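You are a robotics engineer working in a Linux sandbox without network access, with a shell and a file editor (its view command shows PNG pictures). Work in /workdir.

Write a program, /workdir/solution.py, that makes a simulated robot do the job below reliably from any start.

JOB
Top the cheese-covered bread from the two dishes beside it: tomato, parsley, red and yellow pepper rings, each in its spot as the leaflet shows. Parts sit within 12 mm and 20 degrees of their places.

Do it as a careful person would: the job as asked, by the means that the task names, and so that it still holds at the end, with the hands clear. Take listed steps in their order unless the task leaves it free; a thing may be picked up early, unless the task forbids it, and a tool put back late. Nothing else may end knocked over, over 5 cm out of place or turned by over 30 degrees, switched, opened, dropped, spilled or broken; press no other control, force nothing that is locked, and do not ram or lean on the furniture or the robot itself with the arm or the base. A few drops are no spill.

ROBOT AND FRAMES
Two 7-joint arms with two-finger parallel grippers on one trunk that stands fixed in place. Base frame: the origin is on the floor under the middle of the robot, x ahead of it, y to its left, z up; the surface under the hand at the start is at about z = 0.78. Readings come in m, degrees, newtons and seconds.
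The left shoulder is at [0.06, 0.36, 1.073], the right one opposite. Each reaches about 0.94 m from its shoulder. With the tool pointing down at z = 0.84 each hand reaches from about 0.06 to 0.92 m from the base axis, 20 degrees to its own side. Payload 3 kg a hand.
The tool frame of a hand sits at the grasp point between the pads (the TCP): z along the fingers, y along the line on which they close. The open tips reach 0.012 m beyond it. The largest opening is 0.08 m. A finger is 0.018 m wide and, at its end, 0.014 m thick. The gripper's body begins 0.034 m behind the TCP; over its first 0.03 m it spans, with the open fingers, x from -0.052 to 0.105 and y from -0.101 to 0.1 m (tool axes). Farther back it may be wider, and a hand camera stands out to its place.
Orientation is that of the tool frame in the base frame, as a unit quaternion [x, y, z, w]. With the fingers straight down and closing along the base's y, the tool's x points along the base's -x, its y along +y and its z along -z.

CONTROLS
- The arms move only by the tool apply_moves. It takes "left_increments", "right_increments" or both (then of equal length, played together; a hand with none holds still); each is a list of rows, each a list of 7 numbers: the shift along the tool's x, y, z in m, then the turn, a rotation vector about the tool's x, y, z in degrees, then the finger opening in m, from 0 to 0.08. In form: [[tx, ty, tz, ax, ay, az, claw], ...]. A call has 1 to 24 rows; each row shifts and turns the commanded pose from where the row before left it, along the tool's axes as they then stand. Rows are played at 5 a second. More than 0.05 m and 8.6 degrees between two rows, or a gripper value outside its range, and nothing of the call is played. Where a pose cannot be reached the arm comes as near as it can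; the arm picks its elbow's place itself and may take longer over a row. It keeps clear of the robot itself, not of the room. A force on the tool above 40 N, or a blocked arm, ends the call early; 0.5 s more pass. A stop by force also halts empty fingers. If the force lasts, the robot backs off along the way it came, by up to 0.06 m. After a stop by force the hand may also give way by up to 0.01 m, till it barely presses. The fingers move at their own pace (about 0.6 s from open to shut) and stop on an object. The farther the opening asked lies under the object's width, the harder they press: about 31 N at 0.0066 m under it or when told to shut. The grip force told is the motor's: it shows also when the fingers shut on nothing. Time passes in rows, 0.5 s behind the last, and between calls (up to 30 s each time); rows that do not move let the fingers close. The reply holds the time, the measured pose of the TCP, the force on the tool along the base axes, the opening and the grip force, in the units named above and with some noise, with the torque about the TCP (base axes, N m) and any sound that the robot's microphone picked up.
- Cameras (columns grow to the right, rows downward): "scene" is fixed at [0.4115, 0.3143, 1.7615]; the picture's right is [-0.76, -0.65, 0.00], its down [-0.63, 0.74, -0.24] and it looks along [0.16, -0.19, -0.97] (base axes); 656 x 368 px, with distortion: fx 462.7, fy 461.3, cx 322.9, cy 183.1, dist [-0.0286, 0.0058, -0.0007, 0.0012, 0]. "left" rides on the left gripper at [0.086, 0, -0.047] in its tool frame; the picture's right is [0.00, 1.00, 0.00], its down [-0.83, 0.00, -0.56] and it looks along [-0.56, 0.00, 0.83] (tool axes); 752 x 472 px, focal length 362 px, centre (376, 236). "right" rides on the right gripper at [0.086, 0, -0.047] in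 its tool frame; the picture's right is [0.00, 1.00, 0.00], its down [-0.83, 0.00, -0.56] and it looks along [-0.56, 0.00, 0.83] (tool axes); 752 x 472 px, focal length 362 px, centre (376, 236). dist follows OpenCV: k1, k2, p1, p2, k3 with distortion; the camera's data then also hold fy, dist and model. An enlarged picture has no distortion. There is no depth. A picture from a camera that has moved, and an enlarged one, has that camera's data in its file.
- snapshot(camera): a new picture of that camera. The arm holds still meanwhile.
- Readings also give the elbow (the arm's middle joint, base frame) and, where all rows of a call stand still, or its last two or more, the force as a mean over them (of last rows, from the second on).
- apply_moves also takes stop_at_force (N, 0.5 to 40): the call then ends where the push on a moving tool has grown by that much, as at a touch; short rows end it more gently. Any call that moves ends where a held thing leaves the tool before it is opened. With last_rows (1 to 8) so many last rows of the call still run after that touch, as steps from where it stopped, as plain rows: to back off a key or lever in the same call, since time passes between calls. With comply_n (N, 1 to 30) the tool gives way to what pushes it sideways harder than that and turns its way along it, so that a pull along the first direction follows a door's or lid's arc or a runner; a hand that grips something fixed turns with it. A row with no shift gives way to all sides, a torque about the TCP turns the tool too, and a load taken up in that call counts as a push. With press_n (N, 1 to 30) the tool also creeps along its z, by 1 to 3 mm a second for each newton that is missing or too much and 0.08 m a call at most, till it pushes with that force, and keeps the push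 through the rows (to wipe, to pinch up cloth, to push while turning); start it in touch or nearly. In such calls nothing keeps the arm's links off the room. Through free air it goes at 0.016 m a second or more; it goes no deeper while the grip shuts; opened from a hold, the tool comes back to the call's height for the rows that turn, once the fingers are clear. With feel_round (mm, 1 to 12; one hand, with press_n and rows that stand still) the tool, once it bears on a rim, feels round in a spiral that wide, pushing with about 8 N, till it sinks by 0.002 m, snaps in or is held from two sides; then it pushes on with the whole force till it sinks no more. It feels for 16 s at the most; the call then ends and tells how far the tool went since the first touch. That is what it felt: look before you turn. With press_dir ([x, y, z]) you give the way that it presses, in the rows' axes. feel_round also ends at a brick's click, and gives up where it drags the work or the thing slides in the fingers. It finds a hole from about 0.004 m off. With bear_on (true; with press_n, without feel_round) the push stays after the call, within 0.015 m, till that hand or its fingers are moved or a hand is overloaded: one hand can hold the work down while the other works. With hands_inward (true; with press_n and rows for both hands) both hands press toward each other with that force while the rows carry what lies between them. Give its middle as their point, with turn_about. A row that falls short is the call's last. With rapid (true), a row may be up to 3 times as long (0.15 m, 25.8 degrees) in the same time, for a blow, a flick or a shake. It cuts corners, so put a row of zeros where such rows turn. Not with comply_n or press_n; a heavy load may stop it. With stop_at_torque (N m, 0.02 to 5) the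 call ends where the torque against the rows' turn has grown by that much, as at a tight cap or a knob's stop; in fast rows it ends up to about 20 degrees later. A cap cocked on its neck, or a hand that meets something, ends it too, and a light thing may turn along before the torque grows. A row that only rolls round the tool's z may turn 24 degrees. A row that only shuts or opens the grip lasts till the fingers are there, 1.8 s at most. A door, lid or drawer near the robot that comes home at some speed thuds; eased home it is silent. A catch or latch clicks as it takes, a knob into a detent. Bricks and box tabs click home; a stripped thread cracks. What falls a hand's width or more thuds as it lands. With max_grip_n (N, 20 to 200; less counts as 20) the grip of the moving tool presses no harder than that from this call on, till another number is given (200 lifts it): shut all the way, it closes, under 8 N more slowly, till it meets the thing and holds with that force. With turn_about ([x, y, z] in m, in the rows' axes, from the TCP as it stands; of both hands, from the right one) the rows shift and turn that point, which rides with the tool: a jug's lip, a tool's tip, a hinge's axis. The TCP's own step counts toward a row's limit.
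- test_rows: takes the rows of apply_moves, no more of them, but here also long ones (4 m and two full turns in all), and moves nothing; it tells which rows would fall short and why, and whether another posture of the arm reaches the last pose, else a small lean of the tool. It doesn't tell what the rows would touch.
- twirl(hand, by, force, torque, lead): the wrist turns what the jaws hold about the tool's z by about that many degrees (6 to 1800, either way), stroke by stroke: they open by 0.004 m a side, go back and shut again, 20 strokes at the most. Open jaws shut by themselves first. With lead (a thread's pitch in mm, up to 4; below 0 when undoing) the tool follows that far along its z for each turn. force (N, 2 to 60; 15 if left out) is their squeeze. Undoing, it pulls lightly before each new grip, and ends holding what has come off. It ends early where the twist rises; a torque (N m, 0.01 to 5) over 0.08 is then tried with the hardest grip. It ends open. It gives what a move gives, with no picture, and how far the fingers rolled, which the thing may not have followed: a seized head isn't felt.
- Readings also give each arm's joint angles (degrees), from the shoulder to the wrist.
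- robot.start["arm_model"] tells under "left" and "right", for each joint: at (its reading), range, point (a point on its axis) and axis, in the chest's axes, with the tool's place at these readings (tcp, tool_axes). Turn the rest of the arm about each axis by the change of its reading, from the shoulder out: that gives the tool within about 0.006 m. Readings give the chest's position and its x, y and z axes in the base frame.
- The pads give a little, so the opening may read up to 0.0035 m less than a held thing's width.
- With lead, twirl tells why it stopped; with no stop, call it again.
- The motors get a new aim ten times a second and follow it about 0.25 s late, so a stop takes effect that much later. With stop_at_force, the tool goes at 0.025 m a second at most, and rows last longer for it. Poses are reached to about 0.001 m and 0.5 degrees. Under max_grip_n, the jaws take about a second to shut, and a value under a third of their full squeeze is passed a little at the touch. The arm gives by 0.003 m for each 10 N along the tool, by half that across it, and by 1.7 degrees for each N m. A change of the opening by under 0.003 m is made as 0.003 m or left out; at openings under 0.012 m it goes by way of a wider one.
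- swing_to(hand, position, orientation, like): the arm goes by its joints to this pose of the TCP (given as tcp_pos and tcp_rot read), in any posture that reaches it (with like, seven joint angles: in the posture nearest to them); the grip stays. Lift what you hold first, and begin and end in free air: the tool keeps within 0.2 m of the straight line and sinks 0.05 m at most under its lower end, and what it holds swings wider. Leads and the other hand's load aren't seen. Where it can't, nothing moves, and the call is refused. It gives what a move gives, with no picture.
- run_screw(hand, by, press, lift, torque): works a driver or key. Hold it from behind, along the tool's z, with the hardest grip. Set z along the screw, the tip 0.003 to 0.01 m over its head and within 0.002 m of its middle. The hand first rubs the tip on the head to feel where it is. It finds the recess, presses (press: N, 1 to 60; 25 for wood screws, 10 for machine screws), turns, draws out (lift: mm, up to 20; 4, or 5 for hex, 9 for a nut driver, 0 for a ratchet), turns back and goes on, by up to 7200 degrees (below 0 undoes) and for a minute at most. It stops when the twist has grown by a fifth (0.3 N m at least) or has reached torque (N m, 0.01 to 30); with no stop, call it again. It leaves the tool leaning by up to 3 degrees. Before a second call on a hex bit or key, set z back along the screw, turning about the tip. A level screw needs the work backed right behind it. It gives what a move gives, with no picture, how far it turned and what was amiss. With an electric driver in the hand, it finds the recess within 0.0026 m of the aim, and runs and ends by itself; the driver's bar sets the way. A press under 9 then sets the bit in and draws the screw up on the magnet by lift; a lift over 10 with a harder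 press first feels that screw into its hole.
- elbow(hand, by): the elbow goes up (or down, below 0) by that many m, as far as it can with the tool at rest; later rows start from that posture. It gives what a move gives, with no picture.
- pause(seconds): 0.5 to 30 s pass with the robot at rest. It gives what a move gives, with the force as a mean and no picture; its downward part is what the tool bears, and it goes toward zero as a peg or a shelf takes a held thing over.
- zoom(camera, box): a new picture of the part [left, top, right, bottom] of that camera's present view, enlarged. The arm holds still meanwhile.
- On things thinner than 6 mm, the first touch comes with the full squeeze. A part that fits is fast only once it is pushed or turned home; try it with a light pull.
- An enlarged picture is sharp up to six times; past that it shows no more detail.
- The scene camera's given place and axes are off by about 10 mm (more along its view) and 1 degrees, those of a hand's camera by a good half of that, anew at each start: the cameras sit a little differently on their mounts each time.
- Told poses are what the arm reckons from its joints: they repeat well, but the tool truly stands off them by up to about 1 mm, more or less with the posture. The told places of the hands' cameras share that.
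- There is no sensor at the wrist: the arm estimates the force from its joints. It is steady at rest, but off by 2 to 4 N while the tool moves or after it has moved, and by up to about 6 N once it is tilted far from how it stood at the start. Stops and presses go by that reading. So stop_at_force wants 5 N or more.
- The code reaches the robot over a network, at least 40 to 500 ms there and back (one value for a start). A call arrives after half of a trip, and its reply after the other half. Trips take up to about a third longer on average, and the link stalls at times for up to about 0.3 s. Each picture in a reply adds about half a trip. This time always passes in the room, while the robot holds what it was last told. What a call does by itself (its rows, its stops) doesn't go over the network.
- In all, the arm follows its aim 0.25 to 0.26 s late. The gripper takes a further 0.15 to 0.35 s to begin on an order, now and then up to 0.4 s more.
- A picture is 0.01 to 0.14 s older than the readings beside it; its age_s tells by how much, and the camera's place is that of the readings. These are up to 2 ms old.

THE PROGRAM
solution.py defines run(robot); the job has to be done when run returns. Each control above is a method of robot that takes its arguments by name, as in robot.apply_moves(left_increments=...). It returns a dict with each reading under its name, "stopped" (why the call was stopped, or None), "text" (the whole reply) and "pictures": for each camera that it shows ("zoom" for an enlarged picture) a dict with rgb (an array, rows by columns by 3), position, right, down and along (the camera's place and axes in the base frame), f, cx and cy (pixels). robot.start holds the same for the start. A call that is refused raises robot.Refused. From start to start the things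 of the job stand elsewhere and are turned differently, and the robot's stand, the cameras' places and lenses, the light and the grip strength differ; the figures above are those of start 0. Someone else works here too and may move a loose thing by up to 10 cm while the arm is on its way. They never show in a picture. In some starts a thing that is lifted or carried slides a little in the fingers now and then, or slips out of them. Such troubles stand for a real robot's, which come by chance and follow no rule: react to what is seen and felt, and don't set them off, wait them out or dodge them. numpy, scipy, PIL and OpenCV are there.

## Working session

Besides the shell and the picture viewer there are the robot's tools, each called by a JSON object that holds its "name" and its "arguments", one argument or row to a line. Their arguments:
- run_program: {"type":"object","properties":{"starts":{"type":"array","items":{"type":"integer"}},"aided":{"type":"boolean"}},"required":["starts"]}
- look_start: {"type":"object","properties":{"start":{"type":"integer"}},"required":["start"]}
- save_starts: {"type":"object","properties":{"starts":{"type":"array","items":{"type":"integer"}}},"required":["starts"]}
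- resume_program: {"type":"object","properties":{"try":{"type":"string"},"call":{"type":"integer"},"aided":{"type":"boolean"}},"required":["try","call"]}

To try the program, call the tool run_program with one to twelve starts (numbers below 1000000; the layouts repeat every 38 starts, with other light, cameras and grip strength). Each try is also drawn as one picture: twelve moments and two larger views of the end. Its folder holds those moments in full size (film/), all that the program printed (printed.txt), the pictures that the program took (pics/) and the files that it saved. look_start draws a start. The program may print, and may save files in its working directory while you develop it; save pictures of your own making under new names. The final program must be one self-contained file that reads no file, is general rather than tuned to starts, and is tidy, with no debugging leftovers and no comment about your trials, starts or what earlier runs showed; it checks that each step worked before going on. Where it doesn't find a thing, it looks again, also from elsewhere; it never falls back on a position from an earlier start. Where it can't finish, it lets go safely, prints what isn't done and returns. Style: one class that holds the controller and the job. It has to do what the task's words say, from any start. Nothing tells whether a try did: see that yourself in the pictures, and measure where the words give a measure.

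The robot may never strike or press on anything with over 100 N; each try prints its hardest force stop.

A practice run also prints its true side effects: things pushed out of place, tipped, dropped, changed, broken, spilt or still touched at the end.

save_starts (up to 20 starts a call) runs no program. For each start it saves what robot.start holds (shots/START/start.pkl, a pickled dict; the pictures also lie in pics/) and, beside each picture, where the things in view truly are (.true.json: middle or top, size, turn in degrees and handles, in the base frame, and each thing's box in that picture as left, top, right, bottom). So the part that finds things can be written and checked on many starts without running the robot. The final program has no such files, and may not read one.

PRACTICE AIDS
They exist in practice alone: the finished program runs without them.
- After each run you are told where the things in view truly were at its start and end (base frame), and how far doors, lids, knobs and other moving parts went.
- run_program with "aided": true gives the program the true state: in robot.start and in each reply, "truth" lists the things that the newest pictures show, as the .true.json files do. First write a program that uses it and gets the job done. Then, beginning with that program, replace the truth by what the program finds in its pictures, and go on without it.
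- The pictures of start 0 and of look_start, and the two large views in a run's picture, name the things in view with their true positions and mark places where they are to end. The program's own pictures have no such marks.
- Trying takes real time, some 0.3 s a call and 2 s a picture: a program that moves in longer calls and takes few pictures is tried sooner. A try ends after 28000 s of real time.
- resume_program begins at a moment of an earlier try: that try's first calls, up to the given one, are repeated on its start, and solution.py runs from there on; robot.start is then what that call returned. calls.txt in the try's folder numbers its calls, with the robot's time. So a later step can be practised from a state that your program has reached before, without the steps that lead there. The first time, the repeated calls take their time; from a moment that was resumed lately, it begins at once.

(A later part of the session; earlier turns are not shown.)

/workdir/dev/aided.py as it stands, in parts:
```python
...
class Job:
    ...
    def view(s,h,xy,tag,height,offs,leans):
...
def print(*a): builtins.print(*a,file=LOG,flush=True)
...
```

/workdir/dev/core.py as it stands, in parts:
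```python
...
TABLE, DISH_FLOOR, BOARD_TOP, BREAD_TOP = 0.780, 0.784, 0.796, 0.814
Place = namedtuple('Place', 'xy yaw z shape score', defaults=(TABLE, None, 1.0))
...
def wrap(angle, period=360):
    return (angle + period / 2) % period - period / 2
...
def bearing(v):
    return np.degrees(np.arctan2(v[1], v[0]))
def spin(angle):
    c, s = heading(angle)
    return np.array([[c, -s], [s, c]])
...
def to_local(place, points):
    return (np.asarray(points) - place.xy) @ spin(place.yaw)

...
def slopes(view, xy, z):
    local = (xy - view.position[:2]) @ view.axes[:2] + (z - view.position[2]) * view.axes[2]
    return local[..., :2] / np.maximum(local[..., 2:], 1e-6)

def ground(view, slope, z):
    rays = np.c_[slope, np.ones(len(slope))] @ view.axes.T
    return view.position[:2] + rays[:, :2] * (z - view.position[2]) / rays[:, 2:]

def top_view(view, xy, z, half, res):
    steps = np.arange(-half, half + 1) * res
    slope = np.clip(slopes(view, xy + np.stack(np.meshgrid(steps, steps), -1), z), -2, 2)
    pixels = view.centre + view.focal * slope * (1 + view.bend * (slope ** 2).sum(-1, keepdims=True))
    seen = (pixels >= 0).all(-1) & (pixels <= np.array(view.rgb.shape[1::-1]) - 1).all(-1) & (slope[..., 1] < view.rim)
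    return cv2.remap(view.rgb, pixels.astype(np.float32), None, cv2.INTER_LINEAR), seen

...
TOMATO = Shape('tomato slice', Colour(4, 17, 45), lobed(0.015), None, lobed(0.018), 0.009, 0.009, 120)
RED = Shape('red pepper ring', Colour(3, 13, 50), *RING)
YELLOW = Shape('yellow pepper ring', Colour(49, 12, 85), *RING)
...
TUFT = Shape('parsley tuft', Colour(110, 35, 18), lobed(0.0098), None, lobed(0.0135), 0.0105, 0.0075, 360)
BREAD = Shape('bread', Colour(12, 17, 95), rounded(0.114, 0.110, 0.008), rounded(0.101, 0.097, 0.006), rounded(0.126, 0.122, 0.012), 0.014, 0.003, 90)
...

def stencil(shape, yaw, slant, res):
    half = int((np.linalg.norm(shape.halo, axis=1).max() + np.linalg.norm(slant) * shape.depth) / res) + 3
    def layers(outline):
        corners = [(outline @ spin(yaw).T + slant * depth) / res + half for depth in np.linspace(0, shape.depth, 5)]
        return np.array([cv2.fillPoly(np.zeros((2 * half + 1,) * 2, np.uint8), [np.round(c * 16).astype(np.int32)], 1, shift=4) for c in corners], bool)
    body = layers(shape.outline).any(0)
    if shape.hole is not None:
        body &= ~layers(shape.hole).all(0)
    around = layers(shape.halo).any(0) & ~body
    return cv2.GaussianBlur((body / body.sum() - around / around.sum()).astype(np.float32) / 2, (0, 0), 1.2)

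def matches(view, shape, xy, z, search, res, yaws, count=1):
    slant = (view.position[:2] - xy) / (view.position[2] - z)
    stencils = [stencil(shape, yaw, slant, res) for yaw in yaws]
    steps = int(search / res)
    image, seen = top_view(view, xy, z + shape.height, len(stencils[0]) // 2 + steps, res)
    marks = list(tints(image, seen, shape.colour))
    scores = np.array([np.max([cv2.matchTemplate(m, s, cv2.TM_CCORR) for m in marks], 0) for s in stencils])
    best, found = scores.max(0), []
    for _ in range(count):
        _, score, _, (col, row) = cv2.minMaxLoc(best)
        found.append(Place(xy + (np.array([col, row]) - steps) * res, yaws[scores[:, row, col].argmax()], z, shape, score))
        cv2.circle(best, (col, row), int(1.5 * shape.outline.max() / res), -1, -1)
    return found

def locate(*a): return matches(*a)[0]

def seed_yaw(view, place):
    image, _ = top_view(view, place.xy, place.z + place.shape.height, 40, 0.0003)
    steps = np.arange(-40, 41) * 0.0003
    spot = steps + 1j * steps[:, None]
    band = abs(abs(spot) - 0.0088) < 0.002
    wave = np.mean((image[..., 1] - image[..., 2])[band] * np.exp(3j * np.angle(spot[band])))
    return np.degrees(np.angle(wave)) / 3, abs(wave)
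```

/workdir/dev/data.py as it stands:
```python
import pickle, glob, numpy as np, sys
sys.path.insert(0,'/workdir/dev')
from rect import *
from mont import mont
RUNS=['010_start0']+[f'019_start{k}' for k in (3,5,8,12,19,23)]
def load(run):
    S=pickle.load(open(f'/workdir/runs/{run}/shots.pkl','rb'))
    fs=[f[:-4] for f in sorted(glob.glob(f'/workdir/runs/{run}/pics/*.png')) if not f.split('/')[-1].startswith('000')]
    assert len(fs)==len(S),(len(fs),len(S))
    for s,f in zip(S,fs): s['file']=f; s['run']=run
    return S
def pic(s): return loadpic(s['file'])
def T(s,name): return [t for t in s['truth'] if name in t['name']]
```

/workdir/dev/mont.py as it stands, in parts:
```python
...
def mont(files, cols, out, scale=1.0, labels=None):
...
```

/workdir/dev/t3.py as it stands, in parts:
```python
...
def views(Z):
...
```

```bash
cd /workdir && cat > dev/t7.py <<'E'
import sys; sys.path.insert(0,'dev'); sys.argv=['',.812]
from t3 import *
ims=[]
for s,v in views(.812):
    if s['tag']!='carry': continue
    h=s['cam']; tcp=np.array(s['state'][h+'_tcp_pos']); R=Rotation.from_quat(s['state'][h+'_tcp_rot']).as_matrix()
    c=[(np.linalg.norm(t['centre']-tcp),t,sh) for t in s['truth'] for sh in(TOMATO,RED,YELLOW,TUFT) if sh.name in t['name']]
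    if not c: continue
    d,t,sh=min(c,key=lambda x:x[0])
    if d>.02 or ('010' in s['run'] and sh is YELLOW): continue
    v=v._replace(rim=9); c=np.array(t['centre'][:2]); z=t['foot_top_z'][0]; u=-R[:2,0]/np.linalg.norm(R[:2,0])
    ms=[]
    for dz in np.arange(-.006,.0061,.001):
        xy=ground(v,slopes(v,c[None],z+sh.height),z+dz+sh.height)[0]
        ms.append(locate(v,sh,xy,z+dz,.005,.0004,t['yaw']+np.arange(-20,21,4) if sh.hole is not None else [0]))
    p=ms[6]; b=max(ms,key=lambda m:m.score)
    yaw=seed_yaw(v,p)[0] if sh is TOMATO else p.yaw
    d=p.xy-c
    print(s['file'][14:],sh.name[:6],'lean %2.0f'%np.degrees(np.arcsin(R[2,0])),'tilt',t['tilt'],'score %.2f'%p.score,'along %.1f side %.1f yaw %.0f'%(d@u*1000,(u[0]*d[1]-u[1]*d[0])*1000,wrap(yaw-t['yaw'],sh.period) if sh is not TUFT else 0),'best dz %.0f (%.2f)'%((b.z-z)*1000,b.score),'F',s['state'][h+'_grip_force'])
    if len(ims)<12 and ('start3' in s['run'] or 'start23' in s['run']): ims.append(np.clip(v.rgb[300:,250:500,::-1],0,255).astype(np.uint8))
mont(ims,4,'dev/a.png',1.5)
E
python dev/t7.py
```

```text
010_start0/pics/065_left red pe lean -0 tilt 1 score 0.69 along 1.4 side -0.8 yaw -8 best dz -3 (0.72) F 3.6
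010_start0/pics/081_left red pe lean  0 tilt 1 score 0.52 along 1.2 side -0.2 yaw 16 best dz -6 (0.59) F 4.4
010_start0/pics/197_left parsle lean  0 tilt 0 score 0.82 along 1.6 side 0.4 yaw 0 best dz -3 (0.85) F 9.1
010_start0/pics/211_left parsle lean  0 tilt 0 score 0.80 along 1.6 side 0.2 yaw 0 best dz -4 (0.84) F 9.7
010_start0/pics/226_left parsle lean  0 tilt 0 score 0.81 along 1.2 side 0.4 yaw 0 best dz -2 (0.82) F 8.4
010_start0/pics/240_left parsle lean  0 tilt 0 score 0.81 along 1.2 side 0.4 yaw 0 best dz -3 (0.84) F 8.9
010_start0/pics/047_right tomato lean  0 tilt 1 score 0.67 along -2.0 side -3.0 yaw 5 best dz -6 (0.77) F 4.0
019_start3/pics/070_left red pe lean -0 tilt 0 score 0.74 along -0.2 side 0.5 yaw -8 best dz -4 (0.78) F 2.0
019_start3/pics/087_left red pe lean 12 tilt 0 score 0.75 along -1.1 side 0.9 yaw 4 best dz -5 (0.82) F 2.0
019_start3/pics/104_left yellow lean  0 tilt 0 score 0.71 along 0.2 side -0.9 yaw 4 best dz -5 (0.78) F 3.3
019_start3/pics/118_left yellow lean -0 tilt 1 score 0.66 along 0.4 side -0.0 yaw -4 best dz -5 (0.73) F 3.0
019_start3/pics/133_left parsle lean -0 tilt 0 score 0.77 along 1.1 side 0.6 yaw 0 best dz -5 (0.82) F 6.2
019_start3/pics/148_left parsle lean -0 tilt 1 score 0.73 along 1.1 side 0.0 yaw 0 best dz -6 (0.81) F 7.3
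019_start3/pics/163_left parsle lean -0 tilt 0 score 0.81 along -0.2 side -0.3 yaw 0 best dz -5 (0.85) F 3.1
019_start3/pics/177_left parsle lean -0 tilt 0 score 0.81 along -0.3 side -0.3 yaw 0 best dz -4 (0.85) F 3.9
019_start3/pics/049_right tomato lean -0 tilt 0 score 0.72 along -0.6 side -0.1 yaw 2 best dz -5 (0.80) F 1.1
019_start5/pics/069_left red pe lean  0 tilt 0 score 0.71 along 1.0 side -1.3 yaw -8 best dz -3 (0.74) F 0.6
019_start5/pics/085_left red pe lean  0 tilt 0 score 0.69 along -1.7 side -1.3 yaw -8 best dz -4 (0.74) F 1.5
019_start5/pics/100_left yellow lean -0 tilt 0 score 0.67 along -2.3 side -0.0 yaw -8 best dz -5 (0.76) F 1.8
019_start5/pics/115_left yellow lean -0 tilt 1 score 0.70 along -0.0 side -2.3 yaw 0 best dz -3 (0.74) F 0.9
019_start5/pics/132_left parsle lean -0 tilt 1 score 0.75 along 0.6 side -0.0 yaw 0 best dz -5 (0.81) F 4.3
019_start5/pics/146_left parsle lean -0 tilt 0 score 0.76 along 0.6 side 0.0 yaw 0 best dz -5 (0.82) F 4.8
019_start5/pics/161_left parsle lean  0 tilt 0 score 0.83 along 1.1 side 0.1 yaw 0 best dz -3 (0.85) F 3.1
019_start5/pics/047_right tomato lean  0 tilt 1 score 0.75 along 2.1 side -1.4 yaw 2 best dz -5 (0.83) F 1.0
019_start8/pics/1229_left red pe lean 12 tilt 1 score 0.05 along 3.8 side 4.4 yaw 16 best dz -6 (0.05) F 1.9
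019_start8/pics/134_left yellow lean 26 tilt 0 score 0.02 along 2.0 side -2.5 yaw 12 best dz -6 (0.02) F 0.9
019_start8/pics/057_right tomato lean 12 tilt 0 score 0.74 along -0.4 side -1.1 yaw 1 best dz -6 (0.86) F 1.5
019_start8/pics/1752_right parsle lean 28 tilt 3 score 0.76 along -0.2 side -1.4 yaw 0 best dz -6 (0.84) F 8.3
019_start12/pics/057_right tomato lean 12 tilt 0 score 0.72 along -1.1 side -0.0 yaw 4 best dz -5 (0.81) F 0.9
019_start12/pics/2085_right parsle lean 12 tilt 1 score 0.76 along 0.0 side -0.0 yaw 0 best dz -6 (0.86) F 6.6
019_start12/pics/2585_right parsle lean 20 tilt 0 score 0.78 along -0.9 side 0.1 yaw 0 best dz -6 (0.87) F 6.9
019_start12/pics/2598_right parsle lean -0 tilt 1 score 0.74 along 0.3 side 0.8 yaw 0 best dz -5 (0.83) F 6.9
019_start19/pics/066_left red pe lean -0 tilt 0 score 0.73 along 0.0 side 0.4 yaw 4 best dz -3 (0.77) F 2.3
019_start19/pics/082_left red pe lean  0 tilt 0 score 0.66 along -2.2 side -0.9 yaw -12 best dz -3 (0.69) F 1.7
019_start19/pics/097_left yellow lean -0 tilt 1 score 0.72 along -0.6 side -1.0 yaw 0 best dz -3 (0.76) F 2.2
019_start19/pics/112_left yellow lean -0 tilt 0 score 0.68 along -1.4 side -0.9 yaw 16 best dz -5 (0.73) F 1.4
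019_start19/pics/128_left parsle lean -0 tilt 0 score 0.79 along 0.6 side -0.6 yaw 0 best dz -4 (0.83) F 6.7
019_start19/pics/142_left parsle lean -0 tilt 0 score 0.79 along 2.0 side -0.8 yaw 0 best dz -5 (0.83) F 10.2
019_start19/pics/157_left parsle lean  0 tilt 0 score 0.83 along 0.3 side -0.3 yaw 0 best dz -4 (0.86) F 6.0
019_start19/pics/171_left parsle lean -0 tilt 0 score 0.82 along -0.6 side -0.6 yaw 0 best dz -5 (0.87) F 4.6
019_start19/pics/047_right tomato lean -0 tilt 1 score 0.69 along 0.6 side -0.7 yaw 0 best dz -6 (0.79) F 1.6
019_start23/pics/076_left red pe lean 12 tilt 0 score 0.65 along -0.8 side -1.0 yaw 16 best dz -5 (0.71) F 1.7
019_start23/pics/091_left red pe lean 26 tilt 0 score 0.70 along -0.0 side 0.0 yaw 0 best dz -5 (0.74) F 1.8
019_start23/pics/107_left yellow lean -0 tilt 0 score 0.69 along 1.3 side -1.0 yaw 4 best dz -3 (0.74) F 2.6
019_start23/pics/142_left yellow lean 26 tilt 0 score 0.74 along 0.2 side 0.4 yaw 4 best dz -5 (0.80) F 2.8
019_start23/pics/157_left parsle lean -0 tilt 0 score 0.81 along 2.0 side -0.9 yaw 0 best dz -4 (0.84) F 8.1
019_start23/pics/172_left parsle lean -0 tilt 0 score 0.81 along 2.6 side -0.3 yaw 0 best dz -4 (0.83) F 7.4
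019_start23/pics/053_right tomato lean  0 tilt 0 score 0.71 along 1.9 side -0.6 yaw 1 best dz -6 (0.81) F 1.1
019_start23/pics/189_right parsle lean -0 tilt 1 score 0.77 along 1.5 side -0.6 yaw 0 best dz -6 (0.85) F 8.7
019_start23/pics/204_right parsle lean  0 tilt 0 score 0.80 along 1.4 side -1.4 yaw 0 best dz -6 (0.86) F 5.0
```

View /workdir/dev/a.png

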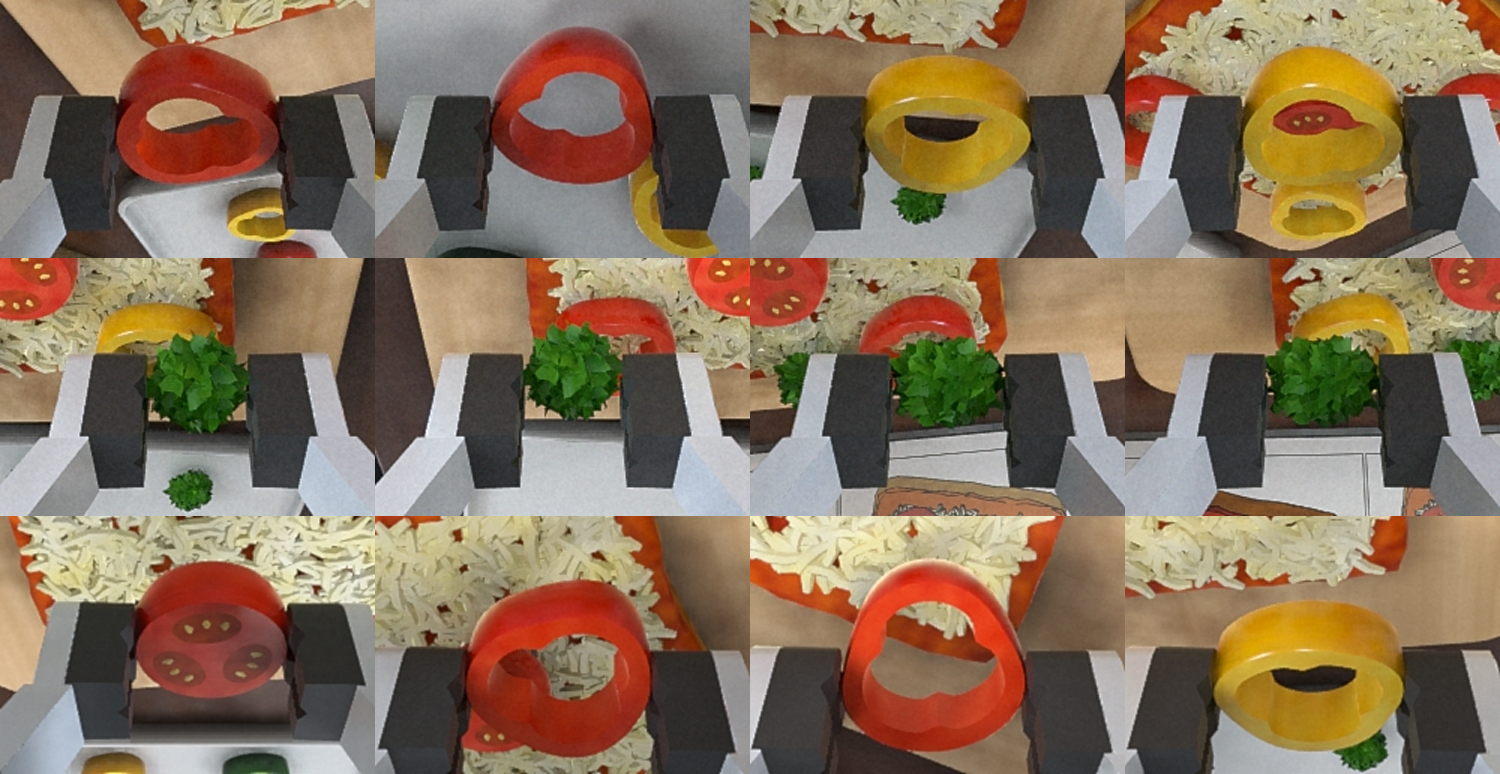

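```bash
cd /workdir && python - <<'E'
s=open('dev/core.py').read()
i=s.index("def stencil"); j=s.index("def matches")
s=s[:i]+'''def stencil(shape, yaw, eye, res):
    shrink = eye[2] / (eye[2] + np.linspace(0, shape.depth, 5))
    half = int((np.linalg.norm(shape.halo, axis=1).max() + np.linalg.norm(eye[:2]) * (1 - shrink[-1])) / res) + 3
    def layers(outline):
        corners = [(eye[:2] + (outline @ spin(yaw).T - eye[:2]) * k) / res + half for k in shrink]
        return np.array([cv2.fillPoly(np.zeros((2 * half + 1,) * 2, np.uint8), [np.round(c * 16).astype(np.int32)], 1, shift=4) for c in corners], bool)
    body = layers(shape.outline).any(0)
    if shape.hole is not None:
        body &= ~layers(shape.hole).all(0)
    around = layers(shape.halo).any(0) & ~body
    return cv2.GaussianBlur((body / body.sum() - around / around.sum()).astype(np.float32) / 2, (0, 0), 1.2)

'''+s[j:]
s=s.replace("""    slant = (view.position[:2] - xy) / (view.position[2] - z)
    stencils = [stencil(shape, yaw, slant, res) for yaw in yaws]""","""    eye = view.position - [*xy, z + shape.height]
    stencils = [stencil(shape, yaw, eye, res) for yaw in yaws]""")
s+='''
CHEESE_TOP=0.812
def landmarks(view, xy):
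    half, res = 150, 0.0005
    image, seen = top_view(view, xy, CHEESE_TOP, half, res)
    grey = cv2.normalize(cv2.GaussianBlur(image[..., 1], (0, 0), 1), None, 0, 255, cv2.NORM_MINMAX, cv2.CV_8U)
    points, looks = cv2.SIFT_create(contrastThreshold=0.02).detectAndCompute(grey, seen.astype(np.uint8))
    return xy + (np.array([p.pt for p in points]).reshape(-1, 2) - half) * res, looks

def paired(first, second):
    found = [a for a, b in cv2.BFMatcher().knnMatch(first[1], second[1], k=2) if a.distance < 0.85 * b.distance]
    p, q = first[0][[m.queryIdx for m in found]], second[0][[m.trainIdx for m in found]]
    motion, good = cv2.estimateAffinePartial2D(p, q, ransacReprojThreshold=0.002)
    good = good.ravel() > 0
    return motion, p[good], q[good]
'''
open('dev/core.py','w').write(s)
E
python dev/t7.py | awk '{print $1,$2,$(NF-14),$(NF-13),$(NF-12),$(NF-11),$(NF-10),$(NF-9),$(NF-8),$(NF-7),$(NF-6),$(NF-5),$(NF-4),$(NF-3),$(NF-2)}' | grep -v parsle | cut -c5-; python dev/t3.py 0.812 | grep -v "calib" | grep -v 1758 | grep -v parsley
cat > dev/t8.py <<'E'
import sys; sys.path.insert(0,'dev'); sys.argv=['',.812]
from t3 import *
ref={}
for s,v in views(.812):
    b=T(s,'covered')
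    if b: B=Place(np.array(b[0]['centre'][:2]),b[0]['yaw'])
    if s['tag']=='calib' and s['cam']=='left':
        p,l=landmarks(v,B.xy); q=to_local(B,p); k=abs(q).max(1)<.055; ref.setdefault(s['run'],[]).append((q[k],l[k]))
    if s['tag']=='carry' and v.position[2]<.96:
        out=s['file'][14:]
        for R in (ref[s['run']][0],ref[s['run']][-1]):
          try:
            M,p,q=paired(R,landmarks(v,B.xy)); out+=' n %3d d %s yaw %4.1f'%(len(p),((M[:,2]-B.xy)*1000).round(1),wrap(bearing(M[:,0])-B.yaw))
          except Exception as e: out+=' fail'
        m=locate(v,BREAD,B.xy+[.004,.003],BOARD_TOP,.025,.001,B.yaw+np.arange(-10,10.1,2))
        print(out,'| stencil %.2f'%m.score,((m.xy-B.xy)*1000).round(0),m.yaw-B.yaw)
E
python dev/t8.py | cut -c5- | sed 's/\/pics//'
```

```text
start0/pics/065_left red 1 score 0.83 along 1.2 side -0.3 yaw 0 best dz 0 (0.83)
start0/pics/081_left red 1 score 0.61 along -0.3 side -0.4 yaw 4 best dz -2 (0.62)
start0/pics/047_right tomato 1 score 0.73 along -3.7 side -1.6 yaw 3 best dz -4 (0.78)
start3/pics/070_left red 0 score 0.87 along -0.8 side 0.3 yaw 0 best dz -1 (0.87)
start3/pics/087_left red 0 score 0.87 along -1.1 side 0.9 yaw 4 best dz -2 (0.88)
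start3/pics/104_left yellow 0 score 0.85 along 0.2 side -0.9 yaw 0 best dz -1 (0.85)
start3/pics/118_left yellow 1 score 0.75 along 0.8 side -0.0 yaw 0 best dz -1 (0.75)
start3/pics/049_right tomato 0 score 0.78 along -0.9 side 0.2 yaw 2 best dz -2 (0.80)
start5/pics/069_left red 0 score 0.86 along 0.7 side -1.0 yaw 0 best dz 0 (0.86)
start5/pics/085_left red 0 score 0.79 along -1.5 side -1.0 yaw -8 best dz -2 (0.81)
start5/pics/100_left yellow 0 score 0.81 along -2.1 side 0.3 yaw 0 best dz -2 (0.84)
start5/pics/115_left yellow 1 score 0.82 along -0.3 side -2.0 yaw 0 best dz 0 (0.82)
start5/pics/047_right tomato 1 score 0.80 along -0.9 side -0.7 yaw 0 best dz -2 (0.84)
start8/pics/1229_left red 1 score 0.05 along 3.0 side 5.8 yaw 20 best dz 0 (0.05)
start8/pics/134_left yellow 0 score 0.02 along 2.3 side -4.5 yaw 12 best dz -6 (0.02)
start8/pics/057_right tomato 0 score 0.81 along -1.2 side -0.9 yaw -1 best dz -4 (0.87)
start12/pics/057_right tomato 0 score 0.79 along -1.4 side -0.3 yaw 4 best dz -2 (0.82)
start19/pics/066_left red 0 score 0.87 along 0.0 side 0.4 yaw 4 best dz 0 (0.87)
start19/pics/082_left red 0 score 0.74 along -1.7 side -1.1 yaw -12 best dz -1 (0.75)
start19/pics/097_left yellow 1 score 0.86 along -0.6 side -1.0 yaw 0 best dz -1 (0.86)
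start19/pics/112_left yellow 0 score 0.75 along -2.0 side -0.3 yaw 4 best dz -2 (0.77)
start19/pics/047_right tomato 1 score 0.77 along -0.4 side 0.1 yaw 1 best dz -3 (0.80)
start23/pics/076_left red 0 score 0.76 along -1.2 side -0.8 yaw 0 best dz -1 (0.77)
start23/pics/091_left red 0 score 0.80 along -0.0 side 0.0 yaw 0 best dz -1 (0.80)
start23/pics/107_left yellow 0 score 0.83 along 0.7 side -1.1 yaw 0 best dz 0 (0.83)
start23/pics/142_left yellow 0 score 0.84 along -0.0 side 0.0 yaw 0 best dz -2 (0.85)
start23/pics/053_right tomato 0 score 0.77 along -0.2 side 0.5 yaw -1 best dz -3 (0.81)
BAD 010_start0/pics/041_right hover tomato slice [-3.29 -1.15  2.83  2.04  1.43  0.86]
BAD 019_start8/pics/1223_left hover red pepper ring [-8.71 -3.06  0.5   9.22 48.    0.  ]
BAD 019_start8/pics/140_left placed yellow pepper ring [ -7.    -0.43   5.51   4.33 -30.     0.19]
bread placed dish                        48 mean [-0.02 -0.19  0.19 -0.37 -0.58  0.4 ] sd [0.92 0.74 0.74 0.85 0.93 0.09] min 0.2
green pepper ring dish dish              14 mean [ 0.82 -0.31 -1.07  0.23  1.36  0.84] sd [0.69 0.7  0.54 0.51 1.95 0.02] min 0.8
green pepper ring hover dish             24 mean [ 0.05  0.19 -0.76  0.8   0.33  0.83] sd [0.73 1.02 0.38 0.5  2.15 0.03] min 0.73
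red pepper ring dish dish                14 mean [ 0.76 -0.33 -1.05  0.24  0.36  0.84] sd [0.59 0.73 0.47 0.44 2.29 0.04] min 0.7
red pepper ring hover dish               14 mean [-0.59 -0.6  -0.65  0.75  2.57  0.79] sd [ 2.36  1.04  0.66  2.44 12.69  0.22] min 0.0
red pepper ring placed bread             51 mean [-0.09 -0.07 -0.85  0.3   0.67  0.81] sd [1.29 0.92 1.17 0.59 4.57 0.12] min 0.0
tomato slice dish dish                   7 mean [-0.25 -0.19  0.19  0.13  2.11  0.8 ] sd [0.53 1.   0.87 0.76 0.37 0.02] min 0.78
tomato slice hover dish                  7 mean [-0.79 -0.38  0.44  0.31  2.65  0.85] sd [1.05 0.68 1.09 0.93 0.91 0.01] min 0.83
tomato slice placed bread                42 mean [-0.49 -0.18  0.35 -0.17  1.51  0.83] sd [0.78 0.74 0.9  0.69 5.53 0.13] min 0.02
yellow pepper ring dish dish             14 mean [ 0.33 -0.26 -0.9   0.01 -0.64  0.8 ] sd [0.7  0.81 0.54 0.47 1.59 0.08] min 0.53
yellow pepper ring hover dish            32 mean [ 0.4  -0.47 -1.13  0.19 -2.34  0.8 ] sd [0.93 0.93 0.55 0.71 3.3  0.07] min 0.66
yellow pepper ring placed bread          30 mean [-0.31 -0.12 -0.75  0.47 -3.    0.77] sd [1.61 1.05 1.46 0.94 8.09 0.18] min 0.03
seed amp [0.16 4.75 4.98 5.   5.27 5.4  5.97 6.32] 7.204097880130504
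start0/065_left n  36 d [0.3 0.2] yaw -0.1 n 138 d [0.3 0.1] yaw  0.1 | stencil 0.38 [1. 1.] 0.0
start0/081_left n  32 d [-0.2  0.1] yaw  0.2 n  28 d [-0.5 -0.1] yaw -0.3 | stencil 0.31 [ 0. -1.] 0.0
start0/095_left fail fail | stencil 0.00 [18. 25.] 4.0
start0/112_left n  35 d [ 0.3 -0.3] yaw -0.1 n  81 d [ 0.4 -0.3] yaw -0.1 | stencil 0.34 [ 2. -2.] -2.0
start0/124_left n  41 d [ 0.4 -0.3] yaw -0.1 n  78 d [ 0.4 -0.4] yaw -0.1 | stencil 0.34 [ 2. -2.] -2.0
start0/137_left n  39 d [ 0.5 -0.3] yaw -0.1 n  62 d [ 0.4 -0.3] yaw -0.0 | stencil 0.33 [ 2. -2.] -2.0
start0/149_left n  26 d [-0.3 -0.3] yaw -0.7 n  22 d [ 0.2 -0.4] yaw  0.1 | stencil 0.30 [0. 0.] -2.0
start0/161_left n  25 d [-0.1  0.2] yaw -0.5 n  17 d [ 1.1 -1. ] yaw  1.0 | stencil 0.30 [0. 0.] -2.0
start0/173_left n  30 d [ 0.1 -0.3] yaw -0.1 n  16 d [0.5 0.3] yaw  0.4 | stencil 0.30 [0. 0.] -2.0
start0/185_left n  27 d [ 0.1 -0.6] yaw -0.3 n  11 d [ 0.7 -1.8] yaw  0.6 | stencil 0.30 [1. 0.] -2.0
start0/197_left n  44 d [ 0.2 -0.4] yaw -0.1 n  46 d [ 0.4 -0.4] yaw -0.2 | stencil 0.40 [ 1. -1.] -2.0
start0/211_left n  32 d [ 0.6 -1.4] yaw  0.1 n  18 d [ 0.7 -0.8] yaw  0.4 | stencil 0.33 [1. 0.] -2.0
start0/226_left n  25 d [0.2 0.3] yaw  0.0 n  19 d [ 1.2 -0.2] yaw  1.3 | stencil 0.33 [0. 1.] 0.0
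start0/240_left n  25 d [-0.  -0.4] yaw -0.2 n  35 d [ 0.  -0.6] yaw -0.1 | stencil 0.31 [ 0. -1.] -2.0
start0/047_right n  42 d [-0.4 -2. ] yaw -0.4 n 137 d [-0.4 -2.1] yaw -0.2 | stencil 0.53 [-1. -2.] 0.0
start3/070_left n  65 d [-0.3 -0.1] yaw  0.0 n 187 d [-0.2 -0.1] yaw  0.0 | stencil 0.42 [0. 0.] 0.0
start3/087_left fail fail | stencil 0.00 [-21. -22.] -10.0
start3/104_left n  36 d [0.3 0.1] yaw  0.1 n  56 d [0.1 0.1] yaw  0.1 | stencil 0.41 [-1.  0.] 0.0
start3/118_left n  22 d [1.  0.1] yaw  0.1 n  14 d [ 0.5 -0.1] yaw -0.3 | stencil 0.32 [0. 1.] -2.0
start3/133_left n   9 d [ 0.9 -0.3] yaw  0.2 n   8 d [0.9 0.1] yaw -0.0 | stencil 0.30 [0. 0.] 0.0
start3/148_left n  25 d [0.7 0.1] yaw -0.2 n  12 d [0.2 0.8] yaw -0.8 | stencil 0.34 [0. 0.] 0.0
start3/163_left n  23 d [0.5 0.8] yaw -0.1 n  14 d [30.1 20. ] yaw -45.0 | stencil 0.35 [1. 0.] 0.0
start3/177_left n  11 d [-0.2  0.2] yaw -0.0 n  12 d [-0.   0.3] yaw -0.2 | stencil 0.25 [-1.  0.] 0.0
start3/049_right n  44 d [0.4 0.2] yaw -0.3 n 148 d [0.6 0.2] yaw -0.3 | stencil 0.53 [0. 0.] 0.0
start5/069_left n  35 d [ 0.1 -0.3] yaw -0.1 n 182 d [ 0.2 -0.1] yaw  0.0 | stencil 0.39 [2. 2.] 0.0
start5/085_left n  21 d [-0.8 -0.7] yaw -0.1 n  47 d [-0.5 -0.5] yaw -0.3 | stencil 0.29 [-1. -1.] 0.0
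start5/100_left n  14 d [ 0.2 -0.2] yaw -0.2 n  47 d [ 0.2 -0.3] yaw -0.4 | stencil 0.32 [ 0. -1.] 0.0
start5/115_left n  33 d [ 0.2 -0.2] yaw  0.1 n  88 d [ 0.2 -0.1] yaw -0.0 | stencil 0.25 [1. 0.] 0.0
start5/132_left n   6 d [0.2 0.8] yaw -0.5 n  14 d [0.4 0.7] yaw -0.1 | stencil 0.28 [0. 1.] -2.0
start5/146_left n  22 d [-0.1  1.5] yaw -0.5 n  12 d [-0.1  1.4] yaw -0.1 | stencil 0.33 [0. 1.] 0.0
start5/161_left n  13 d [-0.  -0.1] yaw -0.5 n  20 d [-0.2  0.1] yaw -0.1 | stencil 0.29 [0. 0.] 0.0
start5/047_right n  35 d [ 0.6 -0.3] yaw -0.2 n 150 d [ 0.8 -0.3] yaw -0.4 | stencil 0.51 [ 0. -1.] 0.0
start8/1229_left n  33 d [-0.5 -1.9] yaw -0.3 n  68 d [-0.4 -1.8] yaw -0.0 | stencil 0.38 [-2. -2.] 0.0
start8/134_left n  19 d [ 0.1 -0.7] yaw  0.1 n 157 d [-0.1 -0.6] yaw -0.1 | stencil 0.54 [-1.  0.] 0.0
start8/057_right fail fail | stencil 0.00 [-21. -22.] -10.0
start8/1752_right n   9 d [ -0.2 -51. ] yaw 90.0 n  25 d [-0.6  0.6] yaw  0.3 | stencil 0.20 [-1.  1.] -2.0
start12/057_right n  43 d [-0.3  0.5] yaw  0.1 n  43 d [-0.4  0.4] yaw  0.3 | stencil 0.44 [-1.  1.] 0.0
start12/2085_right n  16 d [-0.4 -0.6] yaw  0.3 n  22 d [-0.3 -0.5] yaw  1.0 | stencil 0.27 [-1.  0.] 0.0
start12/2585_right n  22 d [0.1 0.8] yaw  0.4 n  21 d [-0.1  0.5] yaw  0.2 | stencil 0.22 [0. 0.] 0.0
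start12/2598_right n  16 d [-1.1  0.1] yaw -0.1 n  17 d [-0.2 -1.9] yaw  0.8 | stencil 0.36 [-1.  0.] 0.0
start19/066_left n  81 d [-0.2  0.1] yaw -0.1 n 163 d [-0.2 -0. ] yaw -0.0 | stencil 0.39 [-1.  0.] 0.0
start19/082_left n  33 d [-0.9 -0.1] yaw -0.3 n  26 d [-0.7  0.1] yaw -0.2 | stencil 0.29 [-2.  0.] 0.0
start19/097_left n  54 d [-0.3  0.5] yaw  0.1 n  77 d [-0.4  0.5] yaw  0.0 | stencil 0.37 [ 0. -1.] -2.0
start19/112_left n  40 d [-0.7  0.3] yaw -0.6 n  20 d [-0.4  0.2] yaw -0.4 | stencil 0.28 [0. 1.] 0.0
start19/128_left n  14 d [0.5 1. ] yaw -0.3 n  12 d [0.9 1. ] yaw  0.3 | stencil 0.30 [-1.  2.] 0.0
start19/142_left n  25 d [0.3 1.1] yaw -0.4 n  15 d [-0.1  0.8] yaw -0.8 | stencil 0.32 [-1.  1.] 0.0
start19/157_left n  28 d [-0.5  0.5] yaw -0.2 n  15 d [-0.4  0.5] yaw -0.1 | stencil 0.36 [-2.  1.] -2.0
start19/171_left n  15 d [0.1 0.1] yaw -0.1 n  11 d [-1.2  1.3] yaw  1.8 | stencil 0.24 [-2.  1.] -2.0
start19/047_right n  66 d [0.5 0.5] yaw -0.1 n 153 d [0.7 0.7] yaw -0.3 | stencil 0.49 [-1.  0.] 0.0
start23/076_left n   5 d [35.3 23.8] yaw -31.1 n   8 d [0.  0.5] yaw  0.1 | stencil 0.21 [0. 1.] -2.0
start23/091_left n  12 d [-0.5 -0.5] yaw  0.6 n 182 d [-0.1 -0.2] yaw  0.0 | stencil 0.50 [-1.  0.] -2.0
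start23/107_left n   4 d [22.2 49. ] yaw 53.2 n  34 d [-0.2  0.3] yaw  0.3 | stencil 0.34 [0. 1.] 0.0
start23/142_left n   5 d [30.1 19.7] yaw 86.0 n  19 d [-1.1 -0.1] yaw -0.0 | stencil 0.23 [-1.  1.] -2.0
start23/157_left n   5 d [24.5  6.3] yaw -47.7 n   5 d [-40.6  31.2] yaw 135.0 | stencil 0.25 [-1.  1.] -2.0
start23/172_left n   7 d [29.5 18.3] yaw 15.9 n  14 d [-1.1 -0.2] yaw -0.6 | stencil 0.30 [-1.  1.] -2.0
start23/053_right n   9 d [0.6 1.1] yaw  0.9 n 118 d [0.5 1.2] yaw  0.7 | stencil 0.51 [0. 1.] 0.0
start23/189_right n   4 d [-21.1 -18.9] yaw -88.2 n  30 d [0.2 1.2] yaw  0.8 | stencil 0.34 [-1.  2.] -2.0
start23/204_right n   5 d [-33.6 -14.4] yaw -128.8 n  20 d [-0.3  1.2] yaw  0.8 | stencil 0.31 [0. 2.] -2.0
```

```bash
cd /workdir && grep -h "STOP" runs/0*/log.txt runs/0*/printed.txt 2>/dev/null | sed 's/[0-9.]\+/N/g' | sort | uniq -c | sort -rn | head; for k in 3 5 19 23; do grep -A4 "^tuft" runs/019_start$k/log.txt | grep -E "grip ask" | cut -c1-40; done; grep -h "   no " runs/019_start*/log.txt | sed 's/.*fall short//' | sed 's/[0-9.]\+/N/g' | cut -c1-70| sort | uniq -c | sort -rn | head -12; python - <<'E'
import pickle
for k in range(26):
    s=pickle.load(open(f'shots/{k}/start.pkl','rb'))
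    if k==0: print(s.keys())
    print(k,s['left_tcp_pos'],s['right_tcp_pos'],s['left_tcp_rot'],s['chest position'] if 'chest position' in s else '')
E
```

```text
      4    STOP stopped in row N (right hand): the held thing left the tool; the commanded pose is now the measured one
      3 STOPPED stopped in row N (right hand): the held thing left the tool; the commanded pose is now the measured one
      3    STOP stopped in row N (left hand): the held thing left the tool; the commanded pose is now the measured one
      2 STOPPED stopped in row N (left hand): the held thing left the tool; the commanded pose is now the measured one
      1    STOP stopped in row N (right hand): the force on the tool passed its limit at N N (the readings are from after the stop) (hand on the other arm); the commanded pose is now the measured one
  grip ask 18.2 19.3@6.0 err [-0.3 -0.1 
  grip ask 17.7 19.1@7.4 err [ 0.6 -0.6 
  grip ask 21.2 21.9@3.3 err [0.4 0.4 0.
  grip ask 21.2 21.9@4.6 err [0.3 0.1 0.
  grip ask 18.0 19.5@4.9 err [0.2 0.3 0.
  grip ask 17.9 19.5@4.9 err [ 0.4  0.  
  grip ask 20.8 22.0@4.0 err [-0.1 -0.1 
  grip ask 17.7 19.2@6.9 err [ 0.2 -0.3 
  grip ask 17.5 18.9@10.3 err [1.  0.5 0
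  grip ask 20.3 21.6@7.2 err [0.3 0.3 0.
  grip ask 20.8 21.8@4.5 err [-0.4  0.2 
  grip ask 17.5 19.0@8.3 err [0. 0. 0.] 
  grip ask 17.5 19.0@7.1 err [0.1 0.1 0.
  grip ask 19.9 21.8@7.4 err [-0.3 -0.3 
  grip ask 20.9 21.8@4.4 err [-0.8  0.1 
    347 : row N, N, N, N, N, N, N, N (row N: the arm would meet the other arm;
    132 : row N, N, N (row N: the arm would meet the robot's body; short by N 
    130 : row N, N, N, N, N, N, N, N, N (row N: the arm would meet the other a
    124 : row N, N, N, N, N, N, N, N, N, N, N, N (row N: the arm would meet th
    111 : row N, N, N (row N: the arm would meet the other arm; short by N m a
     80 : row N, N, N, N, N (row N: the arm is stretched; short by N m and N d
     72 : row N, N, N, N (row N: the arm would meet the other arm; short by N 
     70 : row N, N (row N: the arm would meet the other arm; short by N m and 
     61 : row N, N, N, N, N, N, N, N, N, N, N, N, N, N, N (row N: the arm woul
     52 : row N, N, N, N (row N: the arm is stretched; short by N m and N degr
     42 : row N, N, N, N, N, N, N, N, N, N (row N: the arm would meet the othe
     42 : row N, N (row N: the arm would meet the robot's body; short by N m a
dict_keys(['stopped', 'text', 'clock', 'left_tcp_pos', 'left_tcp_rot', 'left_ft_force', 'left_torque', 'left_finger_gap', 'left_grip_force', 'left_joint angles', 'left_elbow', 'right_tcp_pos', 'right_tcp_rot', 'right_ft_force', 'right_torque', 'right_finger_gap', 'right_grip_force', 'right_joint angles', 'right_elbow', 'chest position', 'chest axes', 'pictures', 'arm_model'])
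0 [0.4741, 0.2449, 1.0601] [0.5491, -0.2174, 1.1371] [0.0, 1.0, 0.0, 0.0] [-0.0, -0.0001, 1.0729]
1 [0.5408, 0.2001, 1.1021] [0.5499, -0.3375, 1.086] [-0.001, 1.0, -0.001, 0.0] [-0.0, 0.0, 1.0729]
2 [0.4236, 0.5708, 1.061] [0.5124, -0.343, 1.0517] [0.0, 1.0, 0.0, 0.001] [0.0, -0.0001, 1.073]
3 [0.4351, 0.5493, 1.1213] [0.4012, -0.344, 1.0428] [0.0, 1.0, -0.001, -0.001] [0.0, -0.0001, 1.073]
4 [0.6073, 0.1865, 1.1338] [0.5947, -0.2501, 1.099] [0.0, 1.0, 0.0, 0.0] [-0.0, -0.0, 1.0729]
5 [0.5139, 0.3176, 1.0396] [0.5336, -0.1686, 1.1311] [0.0, 1.0, 0.0, 0.0] [0.0, 0.0002, 1.0728]
6 [0.543, 0.038, 1.0659] [0.51, -0.4169, 1.0787] [0.0, 1.0, 0.0, 0.0] [-0.0001, 0.0, 1.073]
7 [0.6026, 0.2821, 1.1014] [0.5136, -0.2626, 1.1173] [0.001, 1.0, 0.0, 0.001] [0.0001, -0.0, 1.0728]
8 [0.3665, 0.4974, 1.0902] [0.5768, 0.0125, 1.0559] [-0.001, 1.0, -0.001, 0.0] [0.0001, -0.0001, 1.0731]
9 [0.4398, 0.5068, 1.1238] [0.485, 0.0011, 1.1224] [0.0, 1.0, 0.0, 0.0] [0.0001, -0.0001, 1.0729]
10 [0.4298, 0.5586, 1.1299] [0.4239, -0.3726, 1.0923] [0.0, 1.0, 0.0, 0.0] [0.0, -0.0001, 1.073]
11 [0.4231, 0.5709, 1.1165] [0.5199, -0.3381, 1.139] [0.001, 1.0, 0.001, 0.0] [0.0001, -0.0001, 1.0731]
12 [0.362, 0.5338, 1.0364] [0.4853, 0.0085, 1.0573] [0.001, 1.0, 0.0, 0.001] [-0.0001, 0.0, 1.0731]
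13 [0.5307, 0.2751, 1.0801] [0.586, -0.1971, 1.0568] [0.0, 1.0, 0.0, -0.001] [0.0, -0.0001, 1.0731]
14 [0.56, 0.3068, 1.0647] [0.5252, -0.229, 1.135] [-0.001, 1.0, 0.0, 0.0] [-0.0, 0.0, 1.073]
15 [0.6178, 0.2389, 1.1399] [0.5859, -0.2189, 1.1096] [0.0, 1.0, 0.0, 0.0] [-0.0001, -0.0, 1.0729]
16 [0.5359, 0.2482, 1.1236] [0.5343, -0.2256, 1.1104] [-0.001, 1.0, -0.001, 0.0] [-0.0, 0.0001, 1.0732]
17 [0.435, 0.5491, 1.0719] [0.5509, -0.3699, 1.0978] [0.0, 1.0, 0.0, 0.0] [0.0, 0.0002, 1.0729]
18 [0.4663, 0.2283, 1.0712] [0.56, -0.3057, 1.0469] [0.0, 1.0, 0.0, 0.0] [0.0002, 0.0001, 1.0728]
19 [0.5434, 0.2047, 1.117] [0.4436, -0.1968, 1.0368] [0.0, 1.0, 0.0, -0.001] [-0.0001, 0.0001, 1.0731]
20 [0.6183, 0.2031, 1.0793] [0.5343, -0.2221, 1.0718] [-0.001, 1.0, 0.0, 0.0] [0.0001, -0.0, 1.0727]
21 [0.6422, 0.2109, 1.0871] [0.5037, -0.2401, 1.0657] [0.0, 1.0, 0.0, 0.0] [-0.0001, 0.0001, 1.073]
22 [0.5179, 0.1247, 1.1301] [0.4913, -0.3637, 1.0619] [0.0, 1.0, 0.0, 0.0] [-0.0001, 0.0001, 1.0731]
23 [0.4297, 0.559, 1.0461] [0.3987, -0.3419, 1.0527] [0.0, 1.0, 0.0, 0.0] [-0.0002, -0.0002, 1.0731]
24 [0.3766, 0.4145, 1.0668] [0.4771, 0.0897, 1.1293] [0.0, 1.0, 0.001, 0.001] [0.0001, 0.0, 1.0729]
25 [0.6452, 0.1474, 1.1398] [0.48, -0.3215, 1.1406] [0.0, 1.0, 0.0, 0.0] [-0.0, -0.0001, 1.0728]
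```

```bash
cd /workdir && ls runs/005_start0/pics | head -30 | tr '\n' ' '; for f in $(ls runs/005_start0/pics/*.json | sed -n 4,8p); do echo $f; cat $f; echo; done; cat runs/005_start0/calls.txt | sed -n 1,14p | cut -c1-170; grep -n "zoom" dev/lib.py
```

```text
000_left.json 000_left.png 000_right.json 000_right.png 000_scene.json 000_scene.png 002_left.json 002_left.png 003_zoom.json 003_zoom.png 005_left.json 005_left.png 006_zoom.json 006_zoom.png 008_left.json 008_left.png 009_zoom.json 009_zoom.png 012_left.json 012_left.png 013_zoom.json 013_zoom.png 015_left.json 015_left.png 016_zoom.json 016_zoom.png 018_left.json 018_left.png 019_zoom.json 019_zoom.png runs/005_start0/pics/002_left.json
{"position": [0.7369, 0.3179, 0.9891], "right": [0.0598, 0.9982, -0.0009], "down": [0.8972, -0.0535, 0.4384], "along": [0.4376, -0.0271, -0.8987], "f": 361.6, "cx": 376.0, "cy": 236.0, "age_s": 0.11}
runs/005_start0/pics/003_zoom.json
{"position": [0.7368, 0.318, 0.9884], "right": [0.0597, 0.9982, -0.0005], "down": [0.8976, -0.0535, 0.4374], "along": [0.4365, -0.0266, -0.8993], "f": 1939.6, "cx": 376.0, "cy": 1196.1, "age_s": 0.123}
runs/005_start0/pics/005_left.json
{"position": [0.7526, 0.2925, 0.988], "right": [0.0924, 0.9957, -0.0012], "down": [0.8935, -0.0824, 0.4414], "along": [0.4395, -0.0418, -0.8973], "f": 361.6, "cx": 376.0, "cy": 236.0, "age_s": 0.122}
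runs/005_start0/pics/006_zoom.json
{"position": [0.7526, 0.2926, 0.988], "right": [0.0923, 0.9958, -0.0012], "down": [0.8935, -0.0823, 0.4413], "along": [0.4394, -0.0418, -0.8974], "f": 2107.2, "cx": 810.1, "cy": 839.1, "age_s": 0.136}
runs/005_start0/pics/008_left.json
{"position": [0.7522, 0.2891, 0.9879], "right": [0.1011, 0.9949, -0.0013], "down": [0.893, -0.0901, 0.441], "along": [0.4386, -0.0457, -0.8975], "f": 361.6, "cx": 376.0, "cy": 236.0, "age_s": 0.134}
1 2.4 s apply_moves
2 2.5 s snapshot
3 2.5 s zoom
4 3.6 s apply_moves
5 3.7 s snapshot
6 3.8 s zoom
7 4.5 s apply_moves
8 4.6 s snapshot
9 4.7 s zoom
10 5.9 s apply_moves
11 5.9 s snapshot
12 6.0 s zoom
13 7.0 s apply_moves
14 7.0 s snapshot
42:    def zoom(s,h,pic,pt,half):
47:        return s.r.zoom(camera=h,box=[int(max(0,u-w*W/H)),int(max(0,v-w)),int(min(W,u+w*W/H)),int(min(H,v+w))])['pictures']['zoom']
```

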